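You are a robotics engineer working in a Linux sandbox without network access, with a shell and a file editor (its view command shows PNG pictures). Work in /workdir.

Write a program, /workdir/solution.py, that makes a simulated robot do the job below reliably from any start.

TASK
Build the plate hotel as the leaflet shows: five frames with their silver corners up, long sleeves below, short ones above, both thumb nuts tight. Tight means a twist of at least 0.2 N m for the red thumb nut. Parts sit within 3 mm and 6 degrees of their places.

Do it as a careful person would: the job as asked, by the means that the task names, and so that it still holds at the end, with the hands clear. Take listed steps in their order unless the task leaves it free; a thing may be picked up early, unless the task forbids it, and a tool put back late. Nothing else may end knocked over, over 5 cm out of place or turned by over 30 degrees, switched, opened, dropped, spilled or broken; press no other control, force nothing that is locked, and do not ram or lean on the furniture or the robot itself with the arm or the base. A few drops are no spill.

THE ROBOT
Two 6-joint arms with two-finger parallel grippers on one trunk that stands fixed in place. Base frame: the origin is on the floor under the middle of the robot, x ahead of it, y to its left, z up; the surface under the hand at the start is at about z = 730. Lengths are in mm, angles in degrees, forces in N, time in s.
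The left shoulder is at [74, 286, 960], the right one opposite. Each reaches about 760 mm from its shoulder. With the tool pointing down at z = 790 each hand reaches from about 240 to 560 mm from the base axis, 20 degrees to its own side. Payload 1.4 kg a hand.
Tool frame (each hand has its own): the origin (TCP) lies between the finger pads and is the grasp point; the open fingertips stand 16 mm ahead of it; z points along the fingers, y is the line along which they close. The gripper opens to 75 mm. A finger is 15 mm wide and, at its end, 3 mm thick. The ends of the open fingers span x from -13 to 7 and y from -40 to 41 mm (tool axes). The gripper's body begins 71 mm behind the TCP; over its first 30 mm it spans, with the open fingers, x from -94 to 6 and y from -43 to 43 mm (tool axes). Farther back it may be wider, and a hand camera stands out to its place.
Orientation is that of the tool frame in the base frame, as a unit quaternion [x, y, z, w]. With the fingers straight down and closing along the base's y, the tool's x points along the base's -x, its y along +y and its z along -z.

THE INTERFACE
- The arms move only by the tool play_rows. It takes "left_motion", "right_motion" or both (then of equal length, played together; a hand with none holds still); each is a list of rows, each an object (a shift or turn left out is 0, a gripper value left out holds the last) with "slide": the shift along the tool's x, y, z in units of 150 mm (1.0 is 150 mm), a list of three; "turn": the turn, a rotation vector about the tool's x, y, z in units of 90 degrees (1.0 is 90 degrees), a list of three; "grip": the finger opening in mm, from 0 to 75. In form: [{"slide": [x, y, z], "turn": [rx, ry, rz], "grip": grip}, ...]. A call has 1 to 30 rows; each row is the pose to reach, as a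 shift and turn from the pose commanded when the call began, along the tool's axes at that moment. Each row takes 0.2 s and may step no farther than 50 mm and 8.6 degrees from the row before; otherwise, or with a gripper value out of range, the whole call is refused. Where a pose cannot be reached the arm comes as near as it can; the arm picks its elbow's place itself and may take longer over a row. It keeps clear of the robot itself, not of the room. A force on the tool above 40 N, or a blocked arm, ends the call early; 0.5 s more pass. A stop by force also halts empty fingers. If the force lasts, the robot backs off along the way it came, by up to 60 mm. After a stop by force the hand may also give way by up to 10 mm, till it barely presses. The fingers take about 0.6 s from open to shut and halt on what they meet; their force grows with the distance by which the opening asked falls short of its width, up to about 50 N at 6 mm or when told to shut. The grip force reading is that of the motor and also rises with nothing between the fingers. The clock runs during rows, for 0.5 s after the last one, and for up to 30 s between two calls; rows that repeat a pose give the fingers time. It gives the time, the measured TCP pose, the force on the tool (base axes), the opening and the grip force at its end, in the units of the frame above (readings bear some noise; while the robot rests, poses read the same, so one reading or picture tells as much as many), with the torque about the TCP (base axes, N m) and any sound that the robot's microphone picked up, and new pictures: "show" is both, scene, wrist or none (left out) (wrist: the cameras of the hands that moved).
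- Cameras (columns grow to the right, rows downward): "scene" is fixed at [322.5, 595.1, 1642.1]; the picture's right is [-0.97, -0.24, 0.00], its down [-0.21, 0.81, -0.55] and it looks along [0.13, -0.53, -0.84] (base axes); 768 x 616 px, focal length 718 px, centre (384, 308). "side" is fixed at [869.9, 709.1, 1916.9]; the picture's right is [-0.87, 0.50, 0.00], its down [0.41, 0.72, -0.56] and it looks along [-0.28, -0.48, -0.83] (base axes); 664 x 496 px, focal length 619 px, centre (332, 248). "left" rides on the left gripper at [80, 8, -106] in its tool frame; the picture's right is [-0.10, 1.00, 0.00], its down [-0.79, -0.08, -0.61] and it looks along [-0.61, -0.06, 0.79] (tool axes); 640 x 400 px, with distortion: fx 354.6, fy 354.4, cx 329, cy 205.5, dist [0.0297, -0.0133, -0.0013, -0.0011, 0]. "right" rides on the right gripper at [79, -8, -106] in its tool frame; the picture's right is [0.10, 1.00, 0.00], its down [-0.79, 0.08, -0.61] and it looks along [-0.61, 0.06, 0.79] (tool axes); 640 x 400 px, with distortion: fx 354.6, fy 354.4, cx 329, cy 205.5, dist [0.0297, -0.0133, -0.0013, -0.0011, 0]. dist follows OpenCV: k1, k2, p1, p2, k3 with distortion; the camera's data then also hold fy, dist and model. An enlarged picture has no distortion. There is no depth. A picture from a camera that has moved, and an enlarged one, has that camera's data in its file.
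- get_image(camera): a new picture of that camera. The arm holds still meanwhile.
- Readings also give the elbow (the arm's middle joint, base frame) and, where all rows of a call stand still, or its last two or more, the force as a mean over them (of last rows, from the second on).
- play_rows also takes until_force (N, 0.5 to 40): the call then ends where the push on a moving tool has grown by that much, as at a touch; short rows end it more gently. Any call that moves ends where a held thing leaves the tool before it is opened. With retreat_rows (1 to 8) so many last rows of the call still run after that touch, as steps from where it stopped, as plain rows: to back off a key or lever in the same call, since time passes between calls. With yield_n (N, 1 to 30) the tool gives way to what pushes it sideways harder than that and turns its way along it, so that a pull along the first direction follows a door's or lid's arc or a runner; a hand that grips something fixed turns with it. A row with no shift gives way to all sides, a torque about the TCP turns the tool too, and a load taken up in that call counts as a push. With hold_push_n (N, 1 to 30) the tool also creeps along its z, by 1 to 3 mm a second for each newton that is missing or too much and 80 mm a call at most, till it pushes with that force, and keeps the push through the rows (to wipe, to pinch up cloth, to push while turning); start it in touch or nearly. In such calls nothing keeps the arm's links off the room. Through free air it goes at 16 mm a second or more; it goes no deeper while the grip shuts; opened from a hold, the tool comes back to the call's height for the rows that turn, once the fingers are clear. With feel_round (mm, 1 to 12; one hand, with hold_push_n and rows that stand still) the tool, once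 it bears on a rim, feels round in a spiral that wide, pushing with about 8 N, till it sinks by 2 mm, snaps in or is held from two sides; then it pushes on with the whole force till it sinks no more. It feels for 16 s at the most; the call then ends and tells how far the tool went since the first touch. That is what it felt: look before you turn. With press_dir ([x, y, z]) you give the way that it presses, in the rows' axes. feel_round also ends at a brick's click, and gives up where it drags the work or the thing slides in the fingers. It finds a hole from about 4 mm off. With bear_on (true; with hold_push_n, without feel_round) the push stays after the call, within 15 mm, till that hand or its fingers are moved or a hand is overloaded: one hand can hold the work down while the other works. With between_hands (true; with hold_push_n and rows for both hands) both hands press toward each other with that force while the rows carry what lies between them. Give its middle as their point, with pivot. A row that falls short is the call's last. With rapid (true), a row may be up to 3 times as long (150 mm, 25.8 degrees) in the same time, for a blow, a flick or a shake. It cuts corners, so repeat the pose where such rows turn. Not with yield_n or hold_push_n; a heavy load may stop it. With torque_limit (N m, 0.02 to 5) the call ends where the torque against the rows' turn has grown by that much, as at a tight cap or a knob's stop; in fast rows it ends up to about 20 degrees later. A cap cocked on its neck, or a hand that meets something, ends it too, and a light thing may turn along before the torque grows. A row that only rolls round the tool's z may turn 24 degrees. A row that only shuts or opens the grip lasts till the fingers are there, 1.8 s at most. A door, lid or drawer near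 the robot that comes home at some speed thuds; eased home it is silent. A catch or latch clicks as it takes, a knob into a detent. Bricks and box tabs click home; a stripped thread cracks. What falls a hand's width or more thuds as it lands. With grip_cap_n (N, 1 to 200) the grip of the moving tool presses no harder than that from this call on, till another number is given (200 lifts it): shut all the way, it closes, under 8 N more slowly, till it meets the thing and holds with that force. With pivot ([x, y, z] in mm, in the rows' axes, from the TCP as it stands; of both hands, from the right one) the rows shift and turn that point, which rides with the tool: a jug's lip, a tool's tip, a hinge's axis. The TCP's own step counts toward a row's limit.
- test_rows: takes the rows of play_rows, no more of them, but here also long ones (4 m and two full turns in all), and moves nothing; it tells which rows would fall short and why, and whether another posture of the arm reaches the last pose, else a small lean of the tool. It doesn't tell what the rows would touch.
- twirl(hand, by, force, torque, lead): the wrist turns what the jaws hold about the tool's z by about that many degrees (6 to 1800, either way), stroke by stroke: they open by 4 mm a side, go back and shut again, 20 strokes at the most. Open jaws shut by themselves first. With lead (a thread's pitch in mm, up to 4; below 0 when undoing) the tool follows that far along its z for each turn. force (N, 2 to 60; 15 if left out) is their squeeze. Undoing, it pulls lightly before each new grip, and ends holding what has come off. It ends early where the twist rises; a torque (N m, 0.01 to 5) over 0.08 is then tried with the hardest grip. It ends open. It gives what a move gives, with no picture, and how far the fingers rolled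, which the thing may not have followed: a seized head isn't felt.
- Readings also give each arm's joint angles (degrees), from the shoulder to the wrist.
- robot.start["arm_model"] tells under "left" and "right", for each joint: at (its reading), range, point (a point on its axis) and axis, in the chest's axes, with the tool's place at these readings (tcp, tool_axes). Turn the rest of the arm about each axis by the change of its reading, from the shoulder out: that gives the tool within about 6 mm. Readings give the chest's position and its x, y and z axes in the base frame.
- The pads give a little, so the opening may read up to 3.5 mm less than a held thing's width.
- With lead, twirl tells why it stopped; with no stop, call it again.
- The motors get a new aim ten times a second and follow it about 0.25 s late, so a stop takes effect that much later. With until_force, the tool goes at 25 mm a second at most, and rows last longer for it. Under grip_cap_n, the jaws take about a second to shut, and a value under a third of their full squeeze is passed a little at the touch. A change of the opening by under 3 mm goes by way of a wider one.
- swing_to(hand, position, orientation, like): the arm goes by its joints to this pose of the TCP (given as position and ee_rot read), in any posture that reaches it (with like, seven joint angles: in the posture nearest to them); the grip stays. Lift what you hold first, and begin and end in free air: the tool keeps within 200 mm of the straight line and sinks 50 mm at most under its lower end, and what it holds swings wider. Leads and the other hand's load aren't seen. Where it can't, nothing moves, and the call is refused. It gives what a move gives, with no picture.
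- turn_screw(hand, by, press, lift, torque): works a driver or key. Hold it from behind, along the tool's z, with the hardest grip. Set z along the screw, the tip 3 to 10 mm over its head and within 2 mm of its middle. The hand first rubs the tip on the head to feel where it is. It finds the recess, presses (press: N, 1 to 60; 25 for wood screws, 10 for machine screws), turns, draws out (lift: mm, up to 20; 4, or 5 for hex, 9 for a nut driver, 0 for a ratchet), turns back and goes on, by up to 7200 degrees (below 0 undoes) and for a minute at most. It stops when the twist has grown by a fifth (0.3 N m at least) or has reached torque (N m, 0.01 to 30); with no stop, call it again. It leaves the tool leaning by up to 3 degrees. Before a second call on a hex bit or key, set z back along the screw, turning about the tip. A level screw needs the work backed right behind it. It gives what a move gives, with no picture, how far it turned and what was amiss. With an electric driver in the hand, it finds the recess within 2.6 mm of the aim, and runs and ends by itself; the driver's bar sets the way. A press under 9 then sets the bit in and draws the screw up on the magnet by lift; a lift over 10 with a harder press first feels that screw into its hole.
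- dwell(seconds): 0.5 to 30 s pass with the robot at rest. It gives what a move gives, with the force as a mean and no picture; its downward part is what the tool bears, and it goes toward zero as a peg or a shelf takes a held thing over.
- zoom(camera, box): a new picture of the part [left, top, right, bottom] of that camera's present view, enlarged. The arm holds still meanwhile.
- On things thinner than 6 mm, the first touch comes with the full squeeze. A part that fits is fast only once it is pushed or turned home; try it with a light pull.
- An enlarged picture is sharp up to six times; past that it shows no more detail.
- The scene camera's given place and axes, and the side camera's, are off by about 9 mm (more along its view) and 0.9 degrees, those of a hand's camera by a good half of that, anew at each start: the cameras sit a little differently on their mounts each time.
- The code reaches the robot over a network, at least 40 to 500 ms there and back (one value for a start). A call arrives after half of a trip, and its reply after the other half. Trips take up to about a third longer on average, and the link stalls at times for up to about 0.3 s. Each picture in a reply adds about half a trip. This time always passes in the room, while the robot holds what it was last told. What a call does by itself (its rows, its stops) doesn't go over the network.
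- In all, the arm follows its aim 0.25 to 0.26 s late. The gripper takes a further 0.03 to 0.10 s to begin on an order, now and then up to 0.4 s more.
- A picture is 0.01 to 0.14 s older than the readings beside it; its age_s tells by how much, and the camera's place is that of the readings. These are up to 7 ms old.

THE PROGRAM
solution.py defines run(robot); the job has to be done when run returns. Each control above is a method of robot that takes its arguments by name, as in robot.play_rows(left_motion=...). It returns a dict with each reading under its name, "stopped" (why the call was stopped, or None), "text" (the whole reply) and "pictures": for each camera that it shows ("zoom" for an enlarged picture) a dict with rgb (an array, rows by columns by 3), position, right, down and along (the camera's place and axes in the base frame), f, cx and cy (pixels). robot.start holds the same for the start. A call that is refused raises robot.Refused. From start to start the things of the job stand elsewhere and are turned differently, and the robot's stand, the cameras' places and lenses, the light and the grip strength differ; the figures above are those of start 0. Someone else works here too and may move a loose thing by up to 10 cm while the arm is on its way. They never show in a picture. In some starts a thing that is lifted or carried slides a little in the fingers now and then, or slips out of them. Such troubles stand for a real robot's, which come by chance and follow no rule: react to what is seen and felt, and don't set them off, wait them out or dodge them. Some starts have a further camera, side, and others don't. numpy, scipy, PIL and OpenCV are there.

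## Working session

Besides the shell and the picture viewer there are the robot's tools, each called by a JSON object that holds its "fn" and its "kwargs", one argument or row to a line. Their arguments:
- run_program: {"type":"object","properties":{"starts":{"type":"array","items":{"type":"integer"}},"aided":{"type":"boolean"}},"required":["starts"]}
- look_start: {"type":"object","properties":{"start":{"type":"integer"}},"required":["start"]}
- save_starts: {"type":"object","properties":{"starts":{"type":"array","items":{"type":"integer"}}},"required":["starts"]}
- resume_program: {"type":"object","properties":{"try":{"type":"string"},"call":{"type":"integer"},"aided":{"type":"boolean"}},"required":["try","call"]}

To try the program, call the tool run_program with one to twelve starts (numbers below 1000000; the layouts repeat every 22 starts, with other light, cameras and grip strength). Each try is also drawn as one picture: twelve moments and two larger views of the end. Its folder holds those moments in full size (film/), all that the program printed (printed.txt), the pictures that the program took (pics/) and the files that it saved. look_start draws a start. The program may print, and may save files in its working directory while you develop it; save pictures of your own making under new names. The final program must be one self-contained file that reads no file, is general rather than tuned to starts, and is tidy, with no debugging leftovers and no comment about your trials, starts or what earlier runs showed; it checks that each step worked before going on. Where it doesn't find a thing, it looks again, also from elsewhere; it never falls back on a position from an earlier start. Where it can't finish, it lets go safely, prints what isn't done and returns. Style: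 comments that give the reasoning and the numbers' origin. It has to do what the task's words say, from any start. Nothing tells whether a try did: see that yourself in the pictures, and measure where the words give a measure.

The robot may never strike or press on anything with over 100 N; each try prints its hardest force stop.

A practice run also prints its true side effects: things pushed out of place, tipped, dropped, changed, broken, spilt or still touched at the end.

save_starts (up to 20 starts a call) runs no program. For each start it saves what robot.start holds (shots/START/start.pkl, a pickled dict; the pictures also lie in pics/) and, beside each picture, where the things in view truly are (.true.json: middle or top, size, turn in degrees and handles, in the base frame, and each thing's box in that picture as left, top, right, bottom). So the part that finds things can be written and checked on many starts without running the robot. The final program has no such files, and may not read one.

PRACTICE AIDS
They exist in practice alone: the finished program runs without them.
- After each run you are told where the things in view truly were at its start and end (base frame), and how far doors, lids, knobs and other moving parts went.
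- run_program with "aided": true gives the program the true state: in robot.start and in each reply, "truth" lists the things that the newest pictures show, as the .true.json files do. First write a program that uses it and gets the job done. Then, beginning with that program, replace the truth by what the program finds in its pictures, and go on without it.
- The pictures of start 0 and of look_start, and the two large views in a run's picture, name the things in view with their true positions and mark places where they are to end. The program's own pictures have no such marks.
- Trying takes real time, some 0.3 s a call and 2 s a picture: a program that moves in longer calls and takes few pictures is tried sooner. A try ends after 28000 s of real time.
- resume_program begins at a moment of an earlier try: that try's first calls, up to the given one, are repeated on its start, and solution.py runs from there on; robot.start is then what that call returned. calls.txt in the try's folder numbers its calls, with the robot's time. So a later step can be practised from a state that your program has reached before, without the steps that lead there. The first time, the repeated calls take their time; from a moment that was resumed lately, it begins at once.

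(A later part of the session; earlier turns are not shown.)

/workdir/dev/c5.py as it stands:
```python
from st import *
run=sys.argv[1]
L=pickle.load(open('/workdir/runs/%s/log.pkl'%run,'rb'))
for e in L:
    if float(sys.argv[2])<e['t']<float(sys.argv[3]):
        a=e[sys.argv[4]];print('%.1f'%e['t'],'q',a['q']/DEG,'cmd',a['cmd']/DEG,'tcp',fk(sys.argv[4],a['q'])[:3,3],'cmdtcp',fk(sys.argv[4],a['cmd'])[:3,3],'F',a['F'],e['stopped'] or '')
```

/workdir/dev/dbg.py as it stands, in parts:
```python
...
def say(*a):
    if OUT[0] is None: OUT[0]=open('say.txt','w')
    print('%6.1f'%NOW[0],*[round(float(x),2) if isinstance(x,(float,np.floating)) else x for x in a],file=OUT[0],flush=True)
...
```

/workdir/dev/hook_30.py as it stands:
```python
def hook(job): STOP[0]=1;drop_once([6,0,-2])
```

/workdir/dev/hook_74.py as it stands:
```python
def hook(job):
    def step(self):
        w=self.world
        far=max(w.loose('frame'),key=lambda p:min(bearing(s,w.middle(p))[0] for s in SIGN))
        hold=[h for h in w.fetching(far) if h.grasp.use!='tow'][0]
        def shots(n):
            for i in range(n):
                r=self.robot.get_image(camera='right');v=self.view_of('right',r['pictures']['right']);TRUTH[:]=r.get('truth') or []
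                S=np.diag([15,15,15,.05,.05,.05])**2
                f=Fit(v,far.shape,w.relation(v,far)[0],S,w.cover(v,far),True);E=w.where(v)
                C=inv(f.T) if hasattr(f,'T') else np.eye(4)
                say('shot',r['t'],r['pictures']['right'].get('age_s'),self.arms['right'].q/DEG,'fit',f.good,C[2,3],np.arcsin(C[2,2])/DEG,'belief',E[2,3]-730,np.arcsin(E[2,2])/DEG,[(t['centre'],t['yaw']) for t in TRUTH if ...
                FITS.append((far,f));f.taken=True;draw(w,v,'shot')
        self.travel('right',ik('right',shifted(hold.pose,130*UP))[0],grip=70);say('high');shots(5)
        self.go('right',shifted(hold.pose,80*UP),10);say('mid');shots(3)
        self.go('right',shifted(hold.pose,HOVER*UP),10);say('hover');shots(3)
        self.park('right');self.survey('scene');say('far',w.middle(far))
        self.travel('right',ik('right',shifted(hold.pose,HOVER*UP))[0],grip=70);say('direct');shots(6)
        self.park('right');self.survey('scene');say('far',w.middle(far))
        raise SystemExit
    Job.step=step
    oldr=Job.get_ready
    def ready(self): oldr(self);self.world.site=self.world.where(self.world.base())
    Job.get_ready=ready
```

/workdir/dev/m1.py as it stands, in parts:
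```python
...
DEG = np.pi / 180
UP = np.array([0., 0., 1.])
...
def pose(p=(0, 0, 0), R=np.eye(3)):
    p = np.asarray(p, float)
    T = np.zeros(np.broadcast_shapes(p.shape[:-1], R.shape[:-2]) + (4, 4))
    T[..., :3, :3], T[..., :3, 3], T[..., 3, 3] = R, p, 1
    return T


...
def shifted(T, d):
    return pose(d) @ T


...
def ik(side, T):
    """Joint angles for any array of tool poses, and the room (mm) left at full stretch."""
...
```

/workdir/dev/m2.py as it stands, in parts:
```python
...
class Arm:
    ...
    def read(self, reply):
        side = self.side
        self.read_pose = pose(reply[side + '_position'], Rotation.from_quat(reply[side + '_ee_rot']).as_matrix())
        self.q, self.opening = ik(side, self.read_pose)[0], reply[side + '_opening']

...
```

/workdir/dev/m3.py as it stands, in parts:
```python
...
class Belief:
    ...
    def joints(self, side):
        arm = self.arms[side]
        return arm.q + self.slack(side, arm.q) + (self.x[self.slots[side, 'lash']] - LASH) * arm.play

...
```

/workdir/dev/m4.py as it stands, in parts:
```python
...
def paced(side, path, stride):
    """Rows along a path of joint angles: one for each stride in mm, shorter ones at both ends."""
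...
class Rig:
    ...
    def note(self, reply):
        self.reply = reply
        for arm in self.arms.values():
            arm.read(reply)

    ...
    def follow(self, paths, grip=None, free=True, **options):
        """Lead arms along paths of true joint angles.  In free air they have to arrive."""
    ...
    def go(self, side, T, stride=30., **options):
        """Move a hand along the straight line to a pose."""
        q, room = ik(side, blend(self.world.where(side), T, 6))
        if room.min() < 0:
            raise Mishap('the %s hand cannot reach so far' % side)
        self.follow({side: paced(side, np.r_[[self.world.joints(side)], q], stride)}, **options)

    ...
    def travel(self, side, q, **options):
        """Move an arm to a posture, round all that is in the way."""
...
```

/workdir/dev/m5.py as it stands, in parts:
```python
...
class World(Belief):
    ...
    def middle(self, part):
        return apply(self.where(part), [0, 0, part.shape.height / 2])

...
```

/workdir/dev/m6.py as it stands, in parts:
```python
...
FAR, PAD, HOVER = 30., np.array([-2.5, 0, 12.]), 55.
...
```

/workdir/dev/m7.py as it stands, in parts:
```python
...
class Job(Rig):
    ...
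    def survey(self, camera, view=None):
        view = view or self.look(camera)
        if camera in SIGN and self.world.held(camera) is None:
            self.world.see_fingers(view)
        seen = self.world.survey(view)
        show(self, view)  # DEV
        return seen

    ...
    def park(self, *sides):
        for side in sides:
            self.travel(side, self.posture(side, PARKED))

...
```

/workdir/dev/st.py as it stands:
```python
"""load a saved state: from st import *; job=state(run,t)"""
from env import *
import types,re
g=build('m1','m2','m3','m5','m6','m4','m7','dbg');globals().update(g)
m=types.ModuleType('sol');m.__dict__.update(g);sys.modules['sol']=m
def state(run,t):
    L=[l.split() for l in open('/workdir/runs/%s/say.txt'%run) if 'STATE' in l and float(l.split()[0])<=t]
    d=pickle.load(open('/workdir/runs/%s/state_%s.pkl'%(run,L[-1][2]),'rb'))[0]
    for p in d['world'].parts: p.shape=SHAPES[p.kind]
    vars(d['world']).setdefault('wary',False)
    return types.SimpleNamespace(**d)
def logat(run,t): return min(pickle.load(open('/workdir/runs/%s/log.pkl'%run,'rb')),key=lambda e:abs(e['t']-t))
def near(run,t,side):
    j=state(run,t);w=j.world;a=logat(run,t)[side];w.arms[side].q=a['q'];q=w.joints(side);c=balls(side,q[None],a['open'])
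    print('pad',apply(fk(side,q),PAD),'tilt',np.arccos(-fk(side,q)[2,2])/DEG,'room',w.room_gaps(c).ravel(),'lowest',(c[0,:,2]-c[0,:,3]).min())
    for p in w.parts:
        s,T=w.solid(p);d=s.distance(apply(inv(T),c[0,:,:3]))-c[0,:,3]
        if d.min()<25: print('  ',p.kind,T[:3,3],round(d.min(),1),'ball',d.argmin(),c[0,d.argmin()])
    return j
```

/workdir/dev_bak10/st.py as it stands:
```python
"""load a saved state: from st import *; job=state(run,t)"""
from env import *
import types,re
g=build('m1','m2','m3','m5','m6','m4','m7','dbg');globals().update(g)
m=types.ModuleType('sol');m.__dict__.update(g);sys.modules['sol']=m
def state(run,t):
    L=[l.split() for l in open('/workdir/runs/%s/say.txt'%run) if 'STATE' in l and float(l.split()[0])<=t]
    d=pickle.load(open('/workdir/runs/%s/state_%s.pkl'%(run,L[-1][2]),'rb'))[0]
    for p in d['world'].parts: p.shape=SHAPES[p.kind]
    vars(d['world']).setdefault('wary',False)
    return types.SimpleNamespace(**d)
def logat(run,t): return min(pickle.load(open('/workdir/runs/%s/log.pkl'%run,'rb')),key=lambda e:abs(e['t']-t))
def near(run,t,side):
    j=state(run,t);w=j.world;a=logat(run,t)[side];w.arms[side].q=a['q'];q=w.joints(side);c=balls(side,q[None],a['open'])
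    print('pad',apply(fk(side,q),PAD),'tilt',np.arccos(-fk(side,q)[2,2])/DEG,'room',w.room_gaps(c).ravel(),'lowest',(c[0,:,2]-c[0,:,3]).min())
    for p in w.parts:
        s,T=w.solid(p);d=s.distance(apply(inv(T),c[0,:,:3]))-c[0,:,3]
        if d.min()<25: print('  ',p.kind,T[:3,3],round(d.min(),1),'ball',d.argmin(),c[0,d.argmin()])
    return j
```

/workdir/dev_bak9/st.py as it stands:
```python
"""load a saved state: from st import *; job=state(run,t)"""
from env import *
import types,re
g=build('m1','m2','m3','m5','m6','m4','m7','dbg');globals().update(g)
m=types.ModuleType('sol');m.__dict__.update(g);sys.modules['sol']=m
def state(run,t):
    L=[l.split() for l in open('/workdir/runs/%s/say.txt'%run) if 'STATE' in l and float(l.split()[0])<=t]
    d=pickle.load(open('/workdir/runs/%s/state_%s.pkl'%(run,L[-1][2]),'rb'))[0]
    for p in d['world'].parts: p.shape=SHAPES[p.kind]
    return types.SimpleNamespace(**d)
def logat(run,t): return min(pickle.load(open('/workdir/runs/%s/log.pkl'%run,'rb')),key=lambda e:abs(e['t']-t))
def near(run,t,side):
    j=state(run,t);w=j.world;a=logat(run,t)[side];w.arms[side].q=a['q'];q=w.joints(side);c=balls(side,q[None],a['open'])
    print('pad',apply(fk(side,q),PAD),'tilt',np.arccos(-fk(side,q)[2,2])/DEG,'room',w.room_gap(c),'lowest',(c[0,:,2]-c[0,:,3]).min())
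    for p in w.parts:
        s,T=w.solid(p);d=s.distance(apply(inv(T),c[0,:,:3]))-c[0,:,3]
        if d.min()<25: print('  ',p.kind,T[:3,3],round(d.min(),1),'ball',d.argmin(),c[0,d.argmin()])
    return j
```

View /workdir/runs/026_start74/film.png

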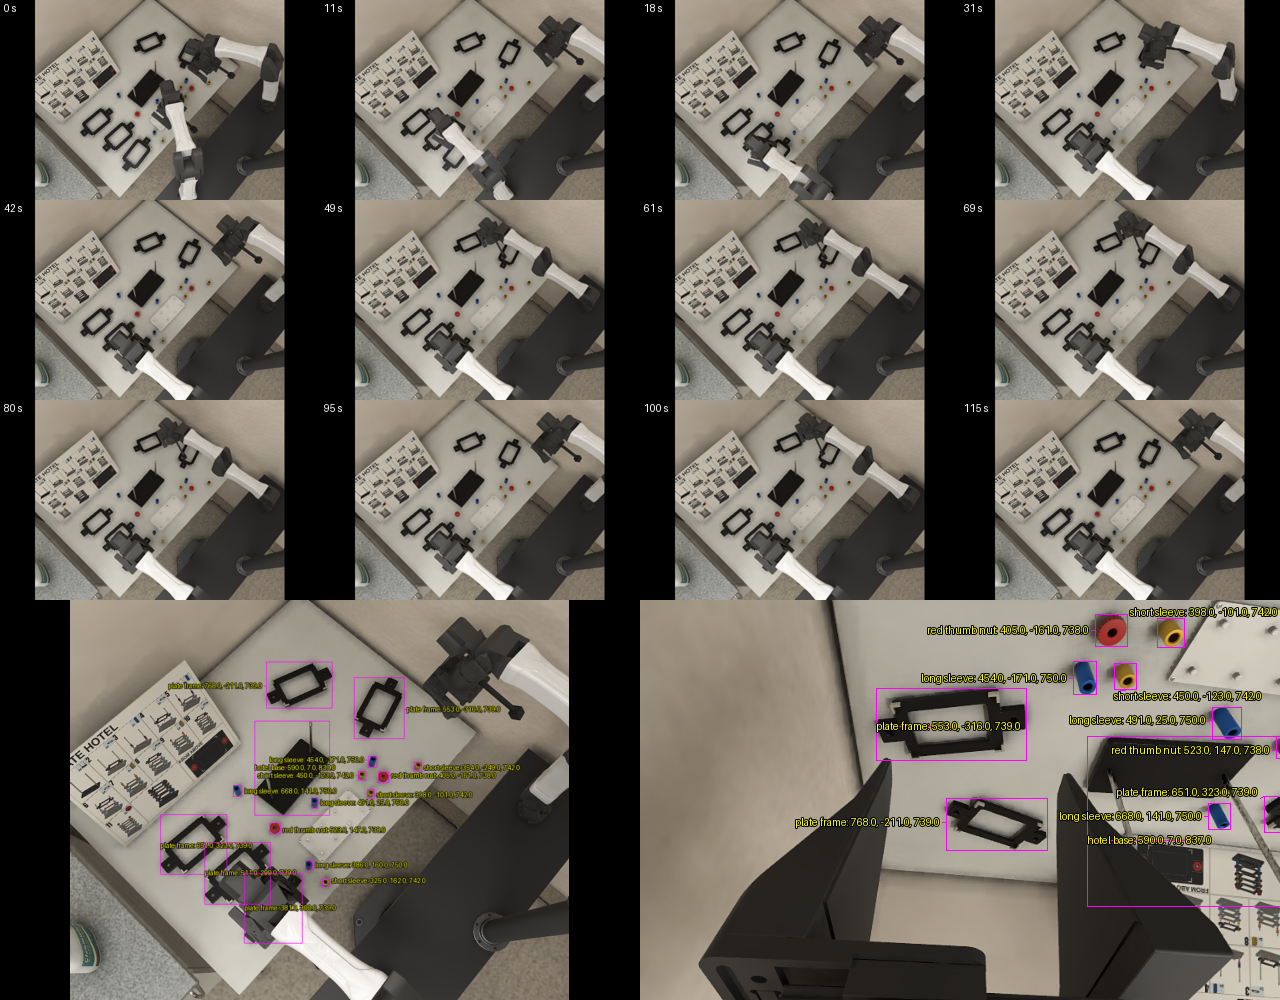

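```bash
cd /workdir/dev; python3 - <<'EOF'
s=open('hook_74.py').read()
a=s.index("        self.travel('right',ik('right',shifted(hold.pose,130*UP))");b=s.index("        raise SystemExit")
s=s[:a]+"""        say('hold',hold.pose[:3,3],[ik('right',shifted(hold.pose,h*UP))[1] for h in (0,55,80)])
        self.travel('right',ik('right',shifted(hold.pose,[-50,0,90]))[0],grip=70);say('drawn in');shots(4)
        self.go('right',shifted(hold.pose,HOVER*UP),8);say('slow hover');shots(5)
        self.park('right');self.survey('scene');say('far',w.middle(far))
        self.travel('right',ik('right',shifted(hold.pose,HOVER*UP))[0],grip=70);say('direct');shots(8)
        for i in range(4):
            r=self.robot.dwell(seconds=.5);self.note(r);say('dwell',r['t'],self.arms['right'].q/DEG,r['right_joint angles'],r['right_ft_force'])
        shots(3)
        self.park('right');self.survey('scene');say('far',w.middle(far))
"""+s[b:]
open('hook_74.py','w').write(s)
EOF
```

```text
(no output)
```

{"fn": "run_program", "kwargs": {
  "starts": [74],
  "aided": true
}}

```text
start 74: the program ran to its end; ended at 111 s after 61 calls; force stops 0; side effects: none; picture: runs/027_start74/film.png
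truly, at the start (base frame, mm): hotel base middle [590.0, 7.0, 837.0], turned 94.0 degrees; plate frame middle [651.0, 323.0, 739.0], turned -95.0 degrees; long sleeve middle [668.0, 141.0, 750.0], turned 139.0 degrees; long sleeve middle [454.0, -171.0, 750.0], turned -14.0 degrees; plate frame middle [768.0, -211.0, 739.0], turned 69.0 degrees; long sleeve middle [491.0, 25.0, 750.0], turned -36.0 degrees; long sleeve middle [386.0, 160.0, 750.0], turned -164.0 degrees; plate frame middle [511.0, 299.0, 739.0], turned -94.0 degrees; short sleeve middle [325.0, 162.0, 742.0], turned -60.0 degrees; short sleeve middle [354.0, -249.0, 742.0], turned 14.0 degrees; plate frame middle [553.0, -316.0, 739.0], turned 105.0 degrees; short sleeve middle [398.0, -101.0, 742.0], turned 106.0 degrees; short sleeve middle [450.0, -123.0, 742.0], turned -36.0 degrees; plate frame middle [381.0, 300.0, 739.0], turned -85.0 degrees; red thumb nut middle [523.0, 147.0, 738.0], turned -63.0 degrees; red thumb nut middle [405.0, -161.0, 738.0], turned -110.0 degrees
truly, at the end (base frame, mm): hotel base middle [590.0, 7.0, 837.0], turned 94.0 degrees; plate frame middle [651.0, 323.0, 739.0], turned -95.0 degrees; long sleeve middle [668.0, 141.0, 750.0], turned 139.0 degrees; long sleeve middle [454.0, -171.0, 750.0], turned -14.0 degrees; plate frame middle [768.0, -211.0, 739.0], turned 69.0 degrees; long sleeve middle [491.0, 25.0, 750.0], turned -36.0 degrees; long sleeve middle [386.0, 160.0, 750.0], turned -164.0 degrees; plate frame middle [511.0, 299.0, 739.0], turned -94.0 degrees; short sleeve middle [325.0, 162.0, 742.0], turned -60.0 degrees; short sleeve middle [354.0, -249.0, 742.0], turned 14.0 degrees; plate frame middle [553.0, -316.0, 739.0], turned 105.0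 degrees; short sleeve middle [398.0, -101.0, 742.0], turned 106.0 degrees; short sleeve middle [450.0, -123.0, 742.0], turned -36.0 degrees; plate frame middle [381.0, 300.0, 739.0], turned -85.0 degrees; red thumb nut middle [523.0, 147.0, 738.0], turned -63.0 degrees; red thumb nut middle [405.0, -161.0, 738.0], turned -110.0 degrees
At 50 s: 't'.
At 60 s: 't'.
At 69 s: 't'.
At 78 s: 't'.
At 87 s: 't'.
At 96 s: 't'.
At 105 s: 't'.
Not done: frame (part 1 of 15) not fitted; long sleeve (part 2 of 15) not fitted; long sleeve (part 3 of 15) not fitted; frame (part 4 of 15) not fitted; long sleeve (part 5 of 15) not fitted; long sleeve (part 6 of 15) not fitted; frame (part 7 of 15) not fitted; short sleeve (part 8 of 15) not fitted; short sleeve (part 9 of 15) not fitted; frame (part 10 of 15) not fitted; short sleeve (part 11 of 15) not fitted; short sleeve (part 12 of 15) not fitted; frame (part 13 of 15) not fitted; thumb nut (part 14 of 15) not fitted; thumb nut (part 15 of 15) not fitted; left thumb nut not tight; right thumb nut not tight.
stack 0 tight set() t 110.8
```

```bash
cd /workdir/dev; sed -i "s/say('shot',r\['t'\],r\['pictures'\]\['right'\].get('age_s'),/say('shot',r['pictures']['right'].get('age_s'),/" hook_74.py; sed -i "s/^    Job.step=step/    def safe(self):\n        try: step(self)\n        except Exception: import traceback; say(traceback.format_exc()); raise SystemExit\n    Job.step=safe/" hook_74.py; cat hook_74.py | tail -12; python3 c5.py 027_start74 40 200 right | cut -c1-200
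```

```text
        for i in range(4):
            r=self.robot.dwell(seconds=.5);self.note(r);say('dwell',r['t'],self.arms['right'].q/DEG,r['right_joint angles'],r['right_ft_force'])
        shots(3)
        self.park('right');self.survey('scene');say('far',w.middle(far))
        raise SystemExit
    def safe(self):
        try: step(self)
        except Exception: import traceback; say(traceback.format_exc()); raise SystemExit
    Job.step=safe
    oldr=Job.get_ready
    def ready(self): oldr(self);self.world.site=self.world.where(self.world.base())
    Job.get_ready=ready
42.8 q [-1.   -1.39  8.66 71.42 -1.43 -2.93] cmd [-1.27 -2.49  9.   70.83 -2.03 -2.06] tcp [ 328.4 -302.8 1008.2] cmdtcp [ 328.67 -301.65 1011.53] F [1.8, 0.5, 0.2] 
50.5 q [  5.58  55.42 -25.49  13.79  17.31  18.87] cmd [  5.72  56.83 -26.23  12.67  18.03  19.32] tcp [ 682.9 -275.3  845.7] cmdtcp [ 687.1  -274.98  838.96] F [-4.1, -1.5, 0.9] 
56.0 q [-0.74 -1.95  9.27 71.   -1.12 -2.35] cmd [-1.11 -2.44  9.13 72.17 -1.68 -3.14] tcp [ 327.4 -302.  1007.9] cmdtcp [ 322.56 -302.62 1010.54] F [2.1, 0.4, 1.8] 
59.6 q [  5.55  55.48 -25.51  14.11  17.29  18.77] cmd [  5.72  56.83 -26.23  12.67  18.03  19.32] tcp [ 681.8 -275.7  844.4] cmdtcp [ 687.1  -274.98  838.96] F [-5.4, -0.7, 0.6] 
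65.1 q [-0.54 -1.57  8.3  71.81 -0.99 -2.4 ] cmd [-1.11 -2.44  9.13 72.17 -1.68 -3.14] tcp [ 327.9 -301.5 1010.5] cmdtcp [ 322.56 -302.62 1010.54] F [1.7, 0.6, 0.1] 
68.8 q [  5.47  55.51 -25.91  14.07  17.19  18.69] cmd [  5.72  56.83 -26.23  12.67  18.03  19.32] tcp [ 683.7 -276.2  846.8] cmdtcp [ 687.1  -274.98  838.96] F [-3.7, -1.1, 0.3] 
74.3 q [-0.41 -0.97  7.74 71.88 -0.83 -2.17] cmd [-1.11 -2.44  9.13 72.17 -1.68 -3.14] tcp [ 330.2 -301.2 1010.4] cmdtcp [ 322.56 -302.62 1010.54] F [1.5, 1.7, 0.5] 
78.0 q [  5.54  55.55 -25.64  14.1   17.55  18.77] cmd [  5.72  56.83 -26.23  12.67  18.03  19.32] tcp [ 682.2 -276.5  844.6] cmdtcp [ 687.1  -274.98  838.96] F [-4.4, -0.4, -0.1] 
83.4 q [-1.01 -1.73  8.61 71.67 -1.1  -3.09] cmd [-1.11 -2.44  9.13 72.17 -1.68 -3.14] tcp [ 327.2 -303.9 1009.8] cmdtcp [ 322.56 -302.62 1010.54] F [2.3, 0.4, 1.8] 
87.1 q [  5.32  55.35 -24.97  13.25  17.09  18.58] cmd [  5.72  56.83 -26.23  12.67  18.03  19.32] tcp [ 682.5 -277.7  844.1] cmdtcp [ 687.1  -274.98  838.96] F [-5.1, -1.2, 1.4] 
92.5 q [-0.75 -1.36  8.63 71.4  -1.04 -2.72] cmd [-1.11 -2.44  9.13 72.17 -1.68 -3.14] tcp [ 328.6 -302.6 1008.2] cmdtcp [ 322.56 -302.62 1010.54] F [1.3, 0.5, 1.0] 
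96.2 q [  5.38  55.35 -25.32  13.8   17.14  18.75] cmd [  5.72  56.83 -26.23  12.67  18.03  19.32] tcp [ 682.3 -277.1  845.2] cmdtcp [ 687.1  -274.98  838.96] F [-5.6, -0.8, 0.7] 
101.7 q [-0.93 -1.26  8.21 71.49 -1.04 -2.55] cmd [-1.11 -2.44  9.13 72.17 -1.68 -3.14] tcp [ 329.9 -303.3 1009.6] cmdtcp [ 322.56 -302.62 1010.54] F [2.0, 0.1, 1.3] 
105.3 q [  5.41  54.97 -24.57  13.5   17.    18.73] cmd [  5.72  56.83 -26.23  12.67  18.03  19.32] tcp [ 680.6 -276.5  844.8] cmdtcp [ 687.1  -274.98  838.96] F [-5.4, -1.6, 0.3] 
110.8 q [-1.21 -1.79  8.91 71.44 -1.11 -2.95] cmd [-1.11 -2.44  9.13 72.17 -1.68 -3.14] tcp [ 327.  -304.7 1008.8] cmdtcp [ 322.56 -302.62 1010.54] F [2.7, 0.5, 1.9] 
```

{"fn": "run_program", "kwargs": {
  "starts": [74],
  "aided": true
}}

```text
start 74: the program ran to its end; ended at 78 s after 57 calls; force stops 0; side effects: none; picture: runs/028_start74/film.png
truly, at the start (base frame, mm): hotel base middle [590.0, 7.0, 837.0], turned 94.0 degrees; plate frame middle [651.0, 323.0, 739.0], turned -95.0 degrees; long sleeve middle [668.0, 141.0, 750.0], turned 139.0 degrees; long sleeve middle [454.0, -171.0, 750.0], turned -14.0 degrees; plate frame middle [768.0, -211.0, 739.0], turned 69.0 degrees; long sleeve middle [491.0, 25.0, 750.0], turned -36.0 degrees; long sleeve middle [386.0, 160.0, 750.0], turned -164.0 degrees; plate frame middle [511.0, 299.0, 739.0], turned -94.0 degrees; short sleeve middle [325.0, 162.0, 742.0], turned -60.0 degrees; short sleeve middle [354.0, -249.0, 742.0], turned 14.0 degrees; plate frame middle [553.0, -316.0, 739.0], turned 105.0 degrees; short sleeve middle [398.0, -101.0, 742.0], turned 106.0 degrees; short sleeve middle [450.0, -123.0, 742.0], turned -36.0 degrees; plate frame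 middle [381.0, 300.0, 739.0], turned -85.0 degrees; red thumb nut middle [523.0, 147.0, 738.0], turned -63.0 degrees; red thumb nut middle [405.0, -161.0, 738.0], turned -110.0 degrees
truly, at the end (base frame, mm): hotel base middle [590.0, 7.0, 837.0], turned 94.0 degrees; plate frame middle [651.0, 323.0, 739.0], turned -95.0 degrees; long sleeve middle [668.0, 141.0, 750.0], turned 139.0 degrees; long sleeve middle [454.0, -171.0, 750.0], turned -14.0 degrees; plate frame middle [772.0, -211.0, 739.0], turned 71.0 degrees; long sleeve middle [491.0, 25.0, 750.0], turned -36.0 degrees; long sleeve middle [386.0, 160.0, 750.0], turned -164.0 degrees; plate frame middle [511.0, 299.0, 739.0], turned -94.0 degrees; short sleeve middle [325.0, 162.0, 742.0], turned -60.0 degrees; short sleeve middle [354.0, -249.0, 742.0], turned 14.0 degrees; plate frame middle [553.0, -316.0, 739.0], turned 105.0 degrees; short sleeve middle [398.0, -101.0, 742.0], turned 106.0 degrees; short sleeve middle [450.0, -123.0, 742.0], turned -36.0 degrees; plate frame middle [381.0, 300.0, 739.0], turned -85.0 degrees; red thumb nut middle [523.0, 147.0, 738.0], turned -63.0 degrees; red thumb nut middle [405.0, -161.0, 738.0], turned -110.0 degrees
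stack 0 tight set() t 77.4
```

```bash
cd /workdir/dev; sed -n '/hold/,$p' ../runs/028_start74/say.txt | cut -c1-260; cat ../runs/028_start74/calls.txt | tail -32 | tr '\n' ';'; cd ../runs/028_start74; ls d*shot*
```

```text
  42.6 hold [ 715.47 -297.83  747.68] [9.335391641288652, 7.283639744469042, 4.396751730696337]
  50.1 drawn in
  50.1 shot 0.05 [  5.47  55.56 -25.61  13.93  17.07  18.75] fit 0.91 125.11 -8.06 belief 125.85 -7.84 [([768.0, -211.0, 739.0], 69.0)]
  50.1 shot 0.05 [  5.48  55.56 -25.62  13.91  17.08  18.77] fit 0.91 125.05 -8.04 belief 125.84 -7.81 [([768.0, -211.0, 739.0], 69.0)]
  50.1 shot 0.04 [  5.47  55.56 -25.6   13.83  17.08  18.77] fit 0.92 125.2 -7.99 belief 125.82 -7.75 [([768.0, -211.0, 739.0], 69.0)]
  50.1 shot 0.03 [  5.48  55.63 -25.72  13.85  17.09  18.74] fit 0.92 125.03 -7.94 belief 125.75 -7.73 [([768.0, -211.0, 739.0], 69.0)]
  56.0 slow hover
  56.0 shot 0.03 [  4.89  76.13 -56.86  24.65  17.29  18.23] fit 0.91 81.8 -7.75 belief 86.2 -7.83 [([768.0, -211.0, 739.0], 69.0)]
  56.0 shot 0.06 [  4.89  76.12 -56.85  24.64  17.29  18.23] fit 0.92 81.92 -7.77 belief 86.19 -7.83 [([768.0, -211.0, 739.0], 69.0)]
  56.0 shot 0.05 [  4.89  76.12 -56.84  24.64  17.29  18.23] fit 0.92 81.83 -7.75 belief 86.17 -7.83 [([768.0, -211.0, 739.0], 69.0)]
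  56.0 shot 0.05 [  4.88  76.11 -56.82  24.63  17.28  18.22] fit 0.91 81.93 -7.76 belief 86.16 -7.84 [([768.0, -211.0, 739.0], 69.0)]
  56.0 shot 0.03 [  4.88  76.11 -56.82  24.63  17.29  18.22] fit 0.92 81.86 -7.76 belief 86.16 -7.84 [([768.0, -211.0, 739.0], 69.0)]
  61.3     pic 26 scene  
  61.3 far [ 753.68 -231.89  735.96]
  66.4 direct
  66.4 shot 0.05 [  5.25  76.16 -56.77  23.59  16.9   18.39] fit 0.66 48.29 -7.82 belief 85.91 -7.06 [([772.0, -211.0, 739.0], 71.0)]
  66.4 shot 0.04 [  5.25  76.09 -56.78  23.53  16.9   18.39] fit 0.63 59.54 -7.51 belief 86.4 -6.96 [([772.0, -211.0, 739.0], 71.0)]
  66.4 shot 0.04 [  5.25  76.14 -56.86  23.58  16.9   18.39] fit 0.92 71.92 -8.98 belief 86.35 -6.97 [([772.0, -211.0, 739.0], 71.0)]
  66.4 shot 0.03 [  5.25  76.11 -56.76  23.53  16.9   18.39] fit 0.9 77.74 -7.76 belief 86.25 -6.98 [([772.0, -211.0, 739.0], 71.0)]
  66.4 shot 0.05 [  5.26  76.09 -57.16  23.49  16.9   18.39] fit 0.92 83.59 -6.6 belief 87.85 -6.63 [([772.0, -211.0, 739.0], 71.0)]
  66.4 shot 0.03 [  5.26  76.11 -57.22  23.52  16.9   18.39] fit 0.92 83.98 -6.46 belief 87.99 -6.61 [([772.0, -211.0, 739.0], 71.0)]
  66.4 shot 0.02 [  5.26  76.1  -57.21  23.51  16.9   18.39] fit 0.92 84.08 -6.48 belief 87.99 -6.61 [([772.0, -211.0, 739.0], 71.0)]
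  66.4 shot 0.03 [  5.26  76.1  -57.21  23.51  16.9   18.39] fit 0.92 84.08 -6.48 belief 87.99 -6.61 [([772.0, -211.0, 739.0], 71.0)]
  66.4 dwell 69.3 [  5.24  76.43 -58.12  24.13  16.98  18.55] [5.2, 76.4, 0.0, 32.0, 23.9, 106.9, 18.5] [-6.7, -0.6, 1.1]
  66.4 dwell 70.4 [  5.24  76.43 -58.12  24.13  16.98  18.55] [5.2, 76.4, 0.0, 32.0, 23.9, 106.9, 18.5] [-6.1, -0.5, 1.1]
  66.4 dwell 71.5 [  5.25  76.51 -58.27  24.21  16.99  18.56] [5.2, 76.4, 0.0, 32.0, 23.9, 106.9, 18.5] [-5.8, -1.6, 0.7]
  66.4 dwell 72.6 [  5.25  76.51 -58.27  24.21  16.99  18.56] [5.2, 76.4, 0.0, 32.0, 23.9, 106.9, 18.5] [-6.8, -0.4, 0.5]
  66.4 shot 0.05 [  5.28  76.13 -57.25  23.49  16.92  18.41] fit 0.92 83.99 -6.44 belief 87.94 -6.58 [([772.0, -211.0, 739.0], 71.0)]
  66.4 shot 0.04 [  5.28  76.2  -57.38  23.56  16.92  18.41] fit 0.92 83.98 -6.44 belief 88.08 -6.55 [([772.0, -211.0, 739.0], 71.0)]
  66.4 shot 0.04 [  5.28  76.19 -57.37  23.55  16.92  18.41] fit 0.92 83.86 -6.42 belief 88.08 -6.55 [([772.0, -211.0, 739.0], 71.0)]
  77.4     pic 38 scene  fr!0.38/1.00
  77.4 far [ 758.08 -231.67  735.97]
  77.4 END cpu 16.97
26 45.5 s get_image;27 50.1 s play_rows;28 50.2 s get_image;29 50.4 s get_image;30 50.7 s get_image;31 51.0 s get_image;32 56.0 s play_rows;33 56.0 s get_image;34 56.3 s get_image;35 56.6 s get_image;36 56.8 s get_image;37 57.1 s get_image;38 61.3 s play_rows;39 61.4 s get_image;40 66.4 s play_rows;41 66.5 s get_image;42 66.7 s get_image;43 66.9 s get_image;44 67.1 s get_image;45 67.4 s get_image;46 67.6 s get_image;47 67.9 s get_image;48 68.1 s get_image;49 69.3 s dwell;50 70.4 s dwell;51 71.5 s dwell;52 72.6 s dwell;53 72.6 s get_image;54 72.9 s get_image;55 73.2 s get_image;56 77.4 s play_rows;57 77.5 s get_image;d017_shot.jpg
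d018_shot.jpg
d019_shot.jpg
d020_shot.jpg
d021_shot.jpg
d022_shot.jpg
d023_shot.jpg
d024_shot.jpg
d025_shot.jpg
d027_shot.jpg
d028_shot.jpg
d029_shot.jpg
d030_shot.jpg
d031_shot.jpg
d032_shot.jpg
d033_shot.jpg
d034_shot.jpg
d035_shot.jpg
d036_shot.jpg
d037_shot.jpg
```

```bash
cd /workdir/dev; python3 - <<'EOF'
s=open('hook_74.py').read()
a=s.index("        say('hold'");b=s.index("        raise SystemExit")
s=s[:a]+"""        goal=ik('right',shifted(hold.pose,80*UP))[0];inn=ik('right',shifted(hold.pose,[-50,0,90]))[0];say('hold',goal/DEG,inn/DEG)
        def to(q,stride): self.follow({'right':paced('right',np.array([w.joints('right'),q]),stride)},grip=70)
        for stride in (36,26,18):
            self.park('right');to(goal,stride);say('direct',stride);shots(5)
        to(goal-[0,30*DEG,0,0,0,0],12);self.robot.dwell(seconds=1);to(goal,36);say('shoulder only');shots(5)
        to(inn,12);self.robot.dwell(seconds=1);to(goal,36);say('from drawn in 36');shots(5)
        to(inn,12);self.robot.dwell(seconds=1);to(goal,18);say('from drawn in 18');shots(4)
        to(inn,36);say('back in 36');shots(4)
        to(goal-[0,0,25*DEG*.6,0,0,0]-[0,0,0,40*DEG,0,0],12);self.robot.dwell(seconds=1);to(goal,36);say('wrist, elbow down');shots(4)
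        self.park('right');self.survey('scene');say('far',w.middle(far))
"""+s[b:]
s=s.replace("[(t['centre'],t['yaw']) for t in TRUTH if 'frame' in t['name'] and t['centre'][0]>720]","'DIFF',C[2,3]-E[2,3]+730,(np.arcsin(C[2,2])-np.arcsin(E[2,2]))/DEG")
s=s.replace("        to(goal-[0,0,25*DEG*.6,0,0,0]-[0,0,0,40*DEG,0,0],12);self.robot.dwell(seconds=1);to(goal,36);say('wrist, elbow down');shots(4)\n","        to(goal-[0,0,0,40*DEG,0,0],12);self.robot.dwell(seconds=1);to(goal,36);say('wrist only');shots(4)\n")
open('hook_74.py','w').write(s);open('hook_30.py','w').write(s)
EOF
cat hook_74.py | head -26 | tail -14
```

```text
                FITS.append((far,f));f.taken=True;draw(w,v,'shot')
        goal=ik('right',shifted(hold.pose,80*UP))[0];inn=ik('right',shifted(hold.pose,[-50,0,90]))[0];say('hold',goal/DEG,inn/DEG)
        def to(q,stride): self.follow({'right':paced('right',np.array([w.joints('right'),q]),stride)},grip=70)
        for stride in (36,26,18):
            self.park('right');to(goal,stride);say('direct',stride);shots(5)
        to(goal-[0,30*DEG,0,0,0,0],12);self.robot.dwell(seconds=1);to(goal,36);say('shoulder only');shots(5)
        to(inn,12);self.robot.dwell(seconds=1);to(goal,36);say('from drawn in 36');shots(5)
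        to(inn,12);self.robot.dwell(seconds=1);to(goal,18);say('from drawn in 18');shots(4)
        to(inn,36);say('back in 36');shots(4)
        to(goal-[0,0,0,40*DEG,0,0],12);self.robot.dwell(seconds=1);to(goal,36);say('wrist only');shots(4)
        self.park('right');self.survey('scene');say('far',w.middle(far))
        raise SystemExit
    def safe(self):
        try: step(self)
```

{"fn": "run_program", "kwargs": {
  "starts": [74,30],
  "aided": true
}}

```text
start 74: the program ran to its end; ended at 121 s after 84 calls; force stops 0; side effects: none; picture: runs/029_start74/film.png
truly, at the start (base frame, mm): hotel base middle [590.0, 7.0, 837.0], turned 94.0 degrees; plate frame middle [651.0, 323.0, 739.0], turned -95.0 degrees; long sleeve middle [668.0, 141.0, 750.0], turned 139.0 degrees; long sleeve middle [454.0, -171.0, 750.0], turned -14.0 degrees; plate frame middle [768.0, -211.0, 739.0], turned 69.0 degrees; long sleeve middle [491.0, 25.0, 750.0], turned -36.0 degrees; long sleeve middle [386.0, 160.0, 750.0], turned -164.0 degrees; plate frame middle [511.0, 299.0, 739.0], turned -94.0 degrees; short sleeve middle [325.0, 162.0, 742.0], turned -60.0 degrees; short sleeve middle [354.0, -249.0, 742.0], turned 14.0 degrees; plate frame middle [553.0, -316.0, 739.0], turned 105.0 degrees; short sleeve middle [398.0, -101.0, 742.0], turned 106.0 degrees; short sleeve middle [450.0, -123.0, 742.0], turned -36.0 degrees; plate frame middle [381.0, 300.0, 739.0], turned -85.0 degrees; red thumb nut middle [523.0, 147.0, 738.0], turned -63.0 degrees; red thumb nut middle [405.0, -161.0, 738.0], turned -110.0 degrees
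truly, at the end (base frame, mm): hotel base middle [590.0, 7.0, 837.0], turned 94.0 degrees; plate frame middle [651.0, 323.0, 739.0], turned -95.0 degrees; long sleeve middle [668.0, 141.0, 750.0], turned 139.0 degrees; long sleeve middle [454.0, -171.0, 750.0], turned -14.0 degrees; plate frame middle [767.0, -212.0, 739.0], turned 69.0 degrees; long sleeve middle [491.0, 25.0, 750.0], turned -36.0 degrees; long sleeve middle [386.0, 160.0, 750.0], turned -164.0 degrees; plate frame middle [511.0, 299.0, 739.0], turned -94.0 degrees; short sleeve middle [325.0, 162.0, 742.0], turned -60.0 degrees; short sleeve middle [354.0, -249.0, 742.0], turned 14.0 degrees; plate frame middle [553.0, -316.0, 739.0], turned 105.0 degrees; short sleeve middle [398.0, -101.0, 742.0], turned 106.0 degrees; short sleeve middle [450.0, -123.0, 742.0], turned -36.0 degrees; plate frame middle [381.0, 300.0, 739.0], turned -85.0 degrees; red thumb nut middle [523.0, 147.0, 738.0], turned -63.0 degrees; red thumb nut middle [405.0, -161.0, 738.0], turned -110.0 degrees
stack 0 tight set() t 120.6

start 30: the program ran to its end; ended at 86 s after 47 calls; force stops 1, the hardest at 40 N; side effects: none; picture: runs/029_start30/film.png
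truly, at the start (base frame, mm): hotel base middle [590.0, 7.0, 837.0], turned 94.0 degrees; plate frame middle [651.0, 323.0, 739.0], turned -95.0 degrees; long sleeve middle [668.0, 141.0, 750.0], turned 139.0 degrees; long sleeve middle [454.0, -171.0, 750.0], turned -14.0 degrees; plate frame middle [768.0, -211.0, 739.0], turned 69.0 degrees; long sleeve middle [491.0, 25.0, 750.0], turned -36.0 degrees; long sleeve middle [386.0, 160.0, 750.0], turned -164.0 degrees; plate frame middle [511.0, 299.0, 739.0], turned -94.0 degrees; short sleeve middle [325.0, 162.0, 742.0], turned -60.0 degrees; short sleeve middle [354.0, -249.0, 742.0], turned 14.0 degrees; plate frame middle [553.0, -316.0, 739.0], turned 105.0 degrees; short sleeve middle [398.0, -101.0, 742.0], turned 106.0 degrees; short sleeve middle [450.0, -123.0, 742.0], turned -36.0 degrees; plate frame middle [381.0, 300.0, 739.0], turned -85.0 degrees; red thumb nut middle [523.0, 147.0, 738.0], turned -63.0 degrees; red thumb nut middle [405.0, -161.0, 738.0], turned -110.0 degrees
truly, at the end (base frame, mm): hotel base middle [590.0, 7.0, 837.0], turned 94.0 degrees; plate frame middle [651.0, 323.0, 739.0], turned -95.0 degrees; long sleeve middle [668.0, 141.0, 750.0], turned 139.0 degrees; long sleeve middle [454.0, -171.0, 750.0], turned -14.0 degrees; plate frame middle [766.0, -211.0, 739.0], turned 68.0 degrees; long sleeve middle [491.0, 25.0, 750.0], turned -36.0 degrees; long sleeve middle [386.0, 160.0, 750.0], turned -164.0 degrees; plate frame middle [511.0, 299.0, 739.0], turned -94.0 degrees; short sleeve middle [325.0, 162.0, 742.0], turned -60.0 degrees; short sleeve middle [354.0, -249.0, 742.0], turned 14.0 degrees; plate frame middle [553.0, -316.0, 739.0], turned 105.0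 degrees; short sleeve middle [398.0, -101.0, 742.0], turned 106.0 degrees; short sleeve middle [450.0, -123.0, 742.0], turned -36.0 degrees; plate frame middle [381.0, 300.0, 739.0], turned -85.0 degrees; red thumb nut middle [523.0, 147.0, 738.0], turned -63.0 degrees; red thumb nut middle [405.0, -161.0, 738.0], turned -110.0 degrees
stack 0 tight set() t 85.6
```

```bash
cd /workdir/dev; for s in 74 30; do sed -n '/hold/,$p' ../runs/029_start$s/say.txt | cut -c1-200; done
```

```text
  42.4 hold [  3.51  74.63 -61.19  34.56  17.93  18.87] [  3.84  54.56 -24.31  17.84  18.15  19.13]
  49.9 direct 36
  49.9 shot 0.05 [  5.16  74.9  -61.82  27.96  17.1   18.54] fit 0.3 74.58 -10.63 belief 118.08 -5.42 DIFF -43.5 -5.21
  49.9 shot 0.05 [  5.15  75.08 -61.41  27.53  17.16  18.68] fit 0.3 72.66 -10.28 belief 115.08 -5.51 DIFF -42.42 -4.77
  49.9 shot 0.02 [  5.16  75.49 -61.78  28.55  17.18  18.67] fit 0.48 76.87 -9.94 belief 113.0 -6.42 DIFF -36.13 -3.52
  49.9 shot 0.03 [  5.16  75.44 -61.72  28.62  17.18  18.67] fit 0.47 86.68 -8.71 belief 113.13 -6.49 DIFF -26.45 -2.22
  49.9 shot 0.05 [  5.16  75.49 -61.85  28.68  17.18  18.67] fit 0.52 91.71 -6.1 belief 113.31 -6.47 DIFF -21.6 0.37
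  59.6 direct 26
  59.6 shot 0.05 [  5.25  76.33 -64.3   29.2   17.06  18.68] fit 0.37 75.75 -9.29 belief 116.42 -5.55 DIFF -40.67 -3.73
  59.6 shot 0.04 [  5.26  76.23 -64.72  28.86  17.07  18.8 ] fit 0.0 118.97 -4.84 belief 118.94 -4.84 DIFF 0.04 0.0
  59.6 shot 0.05 [  5.32  76.27 -64.73  28.22  17.1   18.9 ] fit 0.0 118.87 -4.26 belief 118.84 -4.27 DIFF 0.04 0.0
  59.6 shot 0.05 [  5.31  76.43 -63.65  28.28  17.1   18.92] fit 0.0 113.1 -5.34 belief 113.06 -5.34 DIFF 0.04 0.0
  59.6 shot 0.02 [  5.3   76.99 -63.19  28.95  17.18  18.91] fit 0.46 71.64 -10.62 belief 106.11 -6.78 DIFF -34.47 -3.84
  70.9 direct 18
  70.9 shot 0.03 [  5.18  75.4  -61.02  27.96  16.93  18.57] fit 0.53 92.14 -6.75 belief 110.8 -6.5 DIFF -18.67 -0.25
  70.9 shot 0.05 [  5.2   75.35 -60.97  28.36  16.97  18.65] fit 0.37 88.3 -14.7 belief 110.81 -6.86 DIFF -22.51 -7.84
  70.9 shot 0.03 [  5.19  75.32 -60.95  28.33  16.98  18.66] fit 0.48 86.54 -10.13 belief 110.91 -6.84 DIFF -24.38 -3.29
  70.9 shot 0.03 [  5.19  75.34 -60.96  28.33  16.98  18.66] fit 0.91 94.45 -9.13 belief 110.85 -6.84 DIFF -16.39 -2.29
  70.9 shot 0.03 [  5.18  75.45 -60.78  28.43  16.99  18.68] fit 0.91 99.14 -8.11 belief 109.23 -7.17 DIFF -10.09 -0.94
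  84.6 shoulder only
  84.6 shot 0.04 [  4.76  74.07 -59.    27.9   17.15  18.69] fit 0.91 109.23 -6.98 belief 113.1 -7.11 DIFF -3.88 0.12
  84.6 shot 0.05 [  4.75  74.12 -59.11  27.95  17.15  18.68] fit 0.91 109.4 -6.99 belief 113.15 -7.09 DIFF -3.74 0.1
  84.6 shot 0.04 [  4.75  74.12 -59.11  27.95  17.15  18.68] fit 0.9 109.28 -6.97 belief 113.15 -7.09 DIFF -3.87 0.13
  84.6 shot 0.03 [  4.75  74.12 -59.11  27.95  17.15  18.69] fit 0.91 109.33 -6.98 belief 113.15 -7.1 DIFF -3.81 0.11
  84.6 shot 0.04 [  4.75  74.11 -59.08  27.93  17.15  18.69] fit 0.91 109.43 -6.98 belief 113.14 -7.09 DIFF -3.71 0.11
  93.3 from drawn in 36
  93.3 shot 0.03 [  4.81  75.09 -61.9   29.7   17.38  18.31] fit 0.37 77.3 -9.72 belief 117.02 -6.98 DIFF -39.72 -2.74
  93.3 shot 0.04 [  4.82  74.85 -62.36  29.2   17.39  18.3 ] fit 0.28 75.66 -8.07 belief 120.53 -6.0 DIFF -44.87 -2.07
  93.3 shot 0.04 [  4.84  75.15 -61.89  29.18  17.42  18.32] fit 0.4 58.26 -2.64 belief 116.73 -6.54 DIFF -58.46 3.9
  93.3 shot 0.03 [  4.77  75.2  -61.61  29.76  17.36  18.28] fit 0.45 79.68 -9.96 belief 115.05 -7.29 DIFF -35.36 -2.67
  93.3 shot 0.05 [  4.8   75.61 -62.01  30.58  17.39  18.29] fit 0.42 85.6 -9.47 belief 112.83 -8.11 DIFF -27.22 -1.36
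 103.1 from drawn in 18
 103.1 shot 0.05 [  4.76  74.5  -60.51  28.61  16.8   18.24] fit 0.79 96.94 -13.29 belief 116.33 -6.8 DIFF -19.39 -6.49
 103.1 shot 0.04 [  4.77  75.11 -60.38  29.4   16.81  18.24] fit 0.82 97.88 -13.74 belief 110.42 -8.11 DIFF -12.54 -5.62
 103.1 shot 0.04 [  4.77  75.03 -60.15  29.35  16.8   18.25] fit 0.92 92.45 -10.88 belief 109.97 -8.23 DIFF -17.51 -2.65
 103.1 shot 0.03 [  4.77  75.04 -60.2   29.35  16.8   18.25] fit 0.91 98.35 -9.59 belief 110.05 -8.21 DIFF -11.7 -1.38
 106.2 back in 36
 106.2 shot 0.05 [  5.28  55.09 -25.14  14.17  17.12  18.6 ] fit 0.16 110.11 -7.92 belief 126.64 -8.21 DIFF -16.52 0.3
 106.2 shot 0.04 [  5.27  54.95 -24.75  13.47  17.1   18.61] fit 0.0 43.01 12.53 belief 126.13 -7.8 DIFF -83.11 20.33
 106.2 shot 0.04 [  5.28  54.95 -24.74  13.45  17.1   18.61] fit 0.0 74.7 -0.18 belief 126.12 -7.79 DIFF -51.42 7.61
 106.2 shot 0.03 [  5.28  54.94 -24.73  13.41  17.11  18.61] fit 0.17 119.86 -7.73 belief 126.11 -7.75 DIFF -6.25 0.03
 115.9 wrist only
 115.9 shot 0.03 [  4.8   74.83 -61.98  30.52  17.39  18.4 ] fit 0.9 112.01 -7.42 belief 118.96 -7.45 DIFF -6.94 0.03
 115.9 shot 0.04 [  4.8   74.63 -61.79  30.39  17.38  18.38] fit 0.9 113.14 -7.31 belief 119.97 -7.32 DIFF -6.83 0.01
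 115.9 shot 0.03 [  4.79  74.54 -61.68  30.34  17.38  18.37] fit 0.9 113.81 -7.28 belief 120.36 -7.29 DIFF -6.55 0.01
 115.9 shot 0.05 [  4.79  74.53 -61.66  30.33  17.38  18.37] fit 0.9 113.72 -7.27 belief 120.37 -7.29 DIFF -6.66 0.02
 120.6     pic 54 scene  
 120.6 far [ 753.36 -231.76  735.97]
 120.6 END cpu 16.43
  45.7 hold [  3.48  76.21 -64.35  36.13  17.9   18.81] [  3.81  55.02 -25.16  18.21  18.12  19.07]
  53.9 direct 36
  53.9 shot 0.04 [  5.15  75.03 -62.05  27.77  17.07  18.54] fit 0.0 113.49 -5.09 belief 113.39 -5.08 DIFF 0.09 -0.01
  53.9 shot 0.05 [  5.15  75.38 -62.33  27.64  17.14  18.67] fit 0.0 112.04 -5.0 belief 111.95 -4.99 DIFF 0.09 -0.01
  53.9 shot 0.04 [  5.15  75.77 -62.19  28.93  17.15  18.67] fit 0.46 75.84 -10.51 belief 107.76 -6.56 DIFF -31.92 -3.94
  53.9 shot 0.02 [  5.18  75.79 -61.09  28.94  17.17  18.69] fit 0.93 78.97 -11.54 belief 102.84 -7.55 DIFF -23.86 -3.99
  53.9 shot 0.03 [  5.17  77.07 -59.5   30.32  17.16  18.68] fit 0.93 79.06 -11.55 belief 84.8 -11.44 DIFF -5.73 -0.11
  65.1 direct 26
  65.1 shot 0.03 [  5.2   75.85 -63.71  28.45  17.13  18.8 ] fit 0.0 113.84 -4.9 belief 113.75 -4.89 DIFF 0.09 -0.01
  65.1 shot 0.04 [  5.19  76.02 -63.42  28.5   17.13  18.92] fit 0.0 111.31 -5.31 belief 111.21 -5.31 DIFF 0.09 -0.01
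  65.1 shot 0.04 [  5.18  76.42 -62.34  29.47  17.13  18.9 ] fit 0.45 40.94 -0.27 belief 102.7 -7.49 DIFF -61.76 7.21
  65.1 shot 0.05 [  5.22  76.61 -60.16  29.64  17.17  18.95] fit 0.71 58.31 -11.68 belief 91.5 -9.79 DIFF -33.19 -1.89
  65.1 shot 0.04 [  5.21  76.97 -57.72  30.07  17.15  18.92] fit 0.73 54.38 -10.75 belief 78.13 -12.73 DIFF -23.75 1.98
  78.0 direct 18
  78.0 shot 0.02 [  5.11  76.43 -63.44  28.71  16.98  18.71] fit 0.35 66.37 -10.95 belief 107.63 -5.9 DIFF -41.25 -5.05
  78.0 shot 0.03 [  5.1   76.5  -61.23  28.79  16.97  18.75] fit 0.41 65.53 -14.75 belief 97.08 -8.05 DIFF -31.54 -6.7
  78.0 shot 0.05 [  5.1   76.51 -58.88  28.85  16.98  18.77] fit 0.48 46.49 -10.03 belief 86.85 -10.24 DIFF -40.36 0.22
  78.0 shot 0.03 [  5.11  76.59 -56.58  29.05  16.98  18.78] fit 0.53 45.78 -10.2 belief 76.56 -12.55 DIFF -30.78 2.36
  78.0 shot 0.05 [  4.99  78.83 -55.89  30.39  16.92  18.73] fit 0.67 51.66 -10.53 belief 55.31 -16.45 DIFF -3.66 5.92
  85.6 Traceback (most recent call last):
  File "<string>", line 26, in safe
  File "<string>", line 18, in step
  File "<string>", line 15, in to
  File "solution.py", line 1567, in follow
    self.send(tracks, grip, **options)
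    ~~~~~~~~~^^^^^^^^^^^^^^^^^^^^^^^^^
  File "solution.py", line 1558, in send
    raise Mishap(self.reply['stopped'])
<run_path>.Mishap: stopped in row 21 (right hand): the force on the tool passed its limit at 40 N (the readings are from after the stop); the commanded pose is now the measured one

  85.6 END cpu 14.13
```

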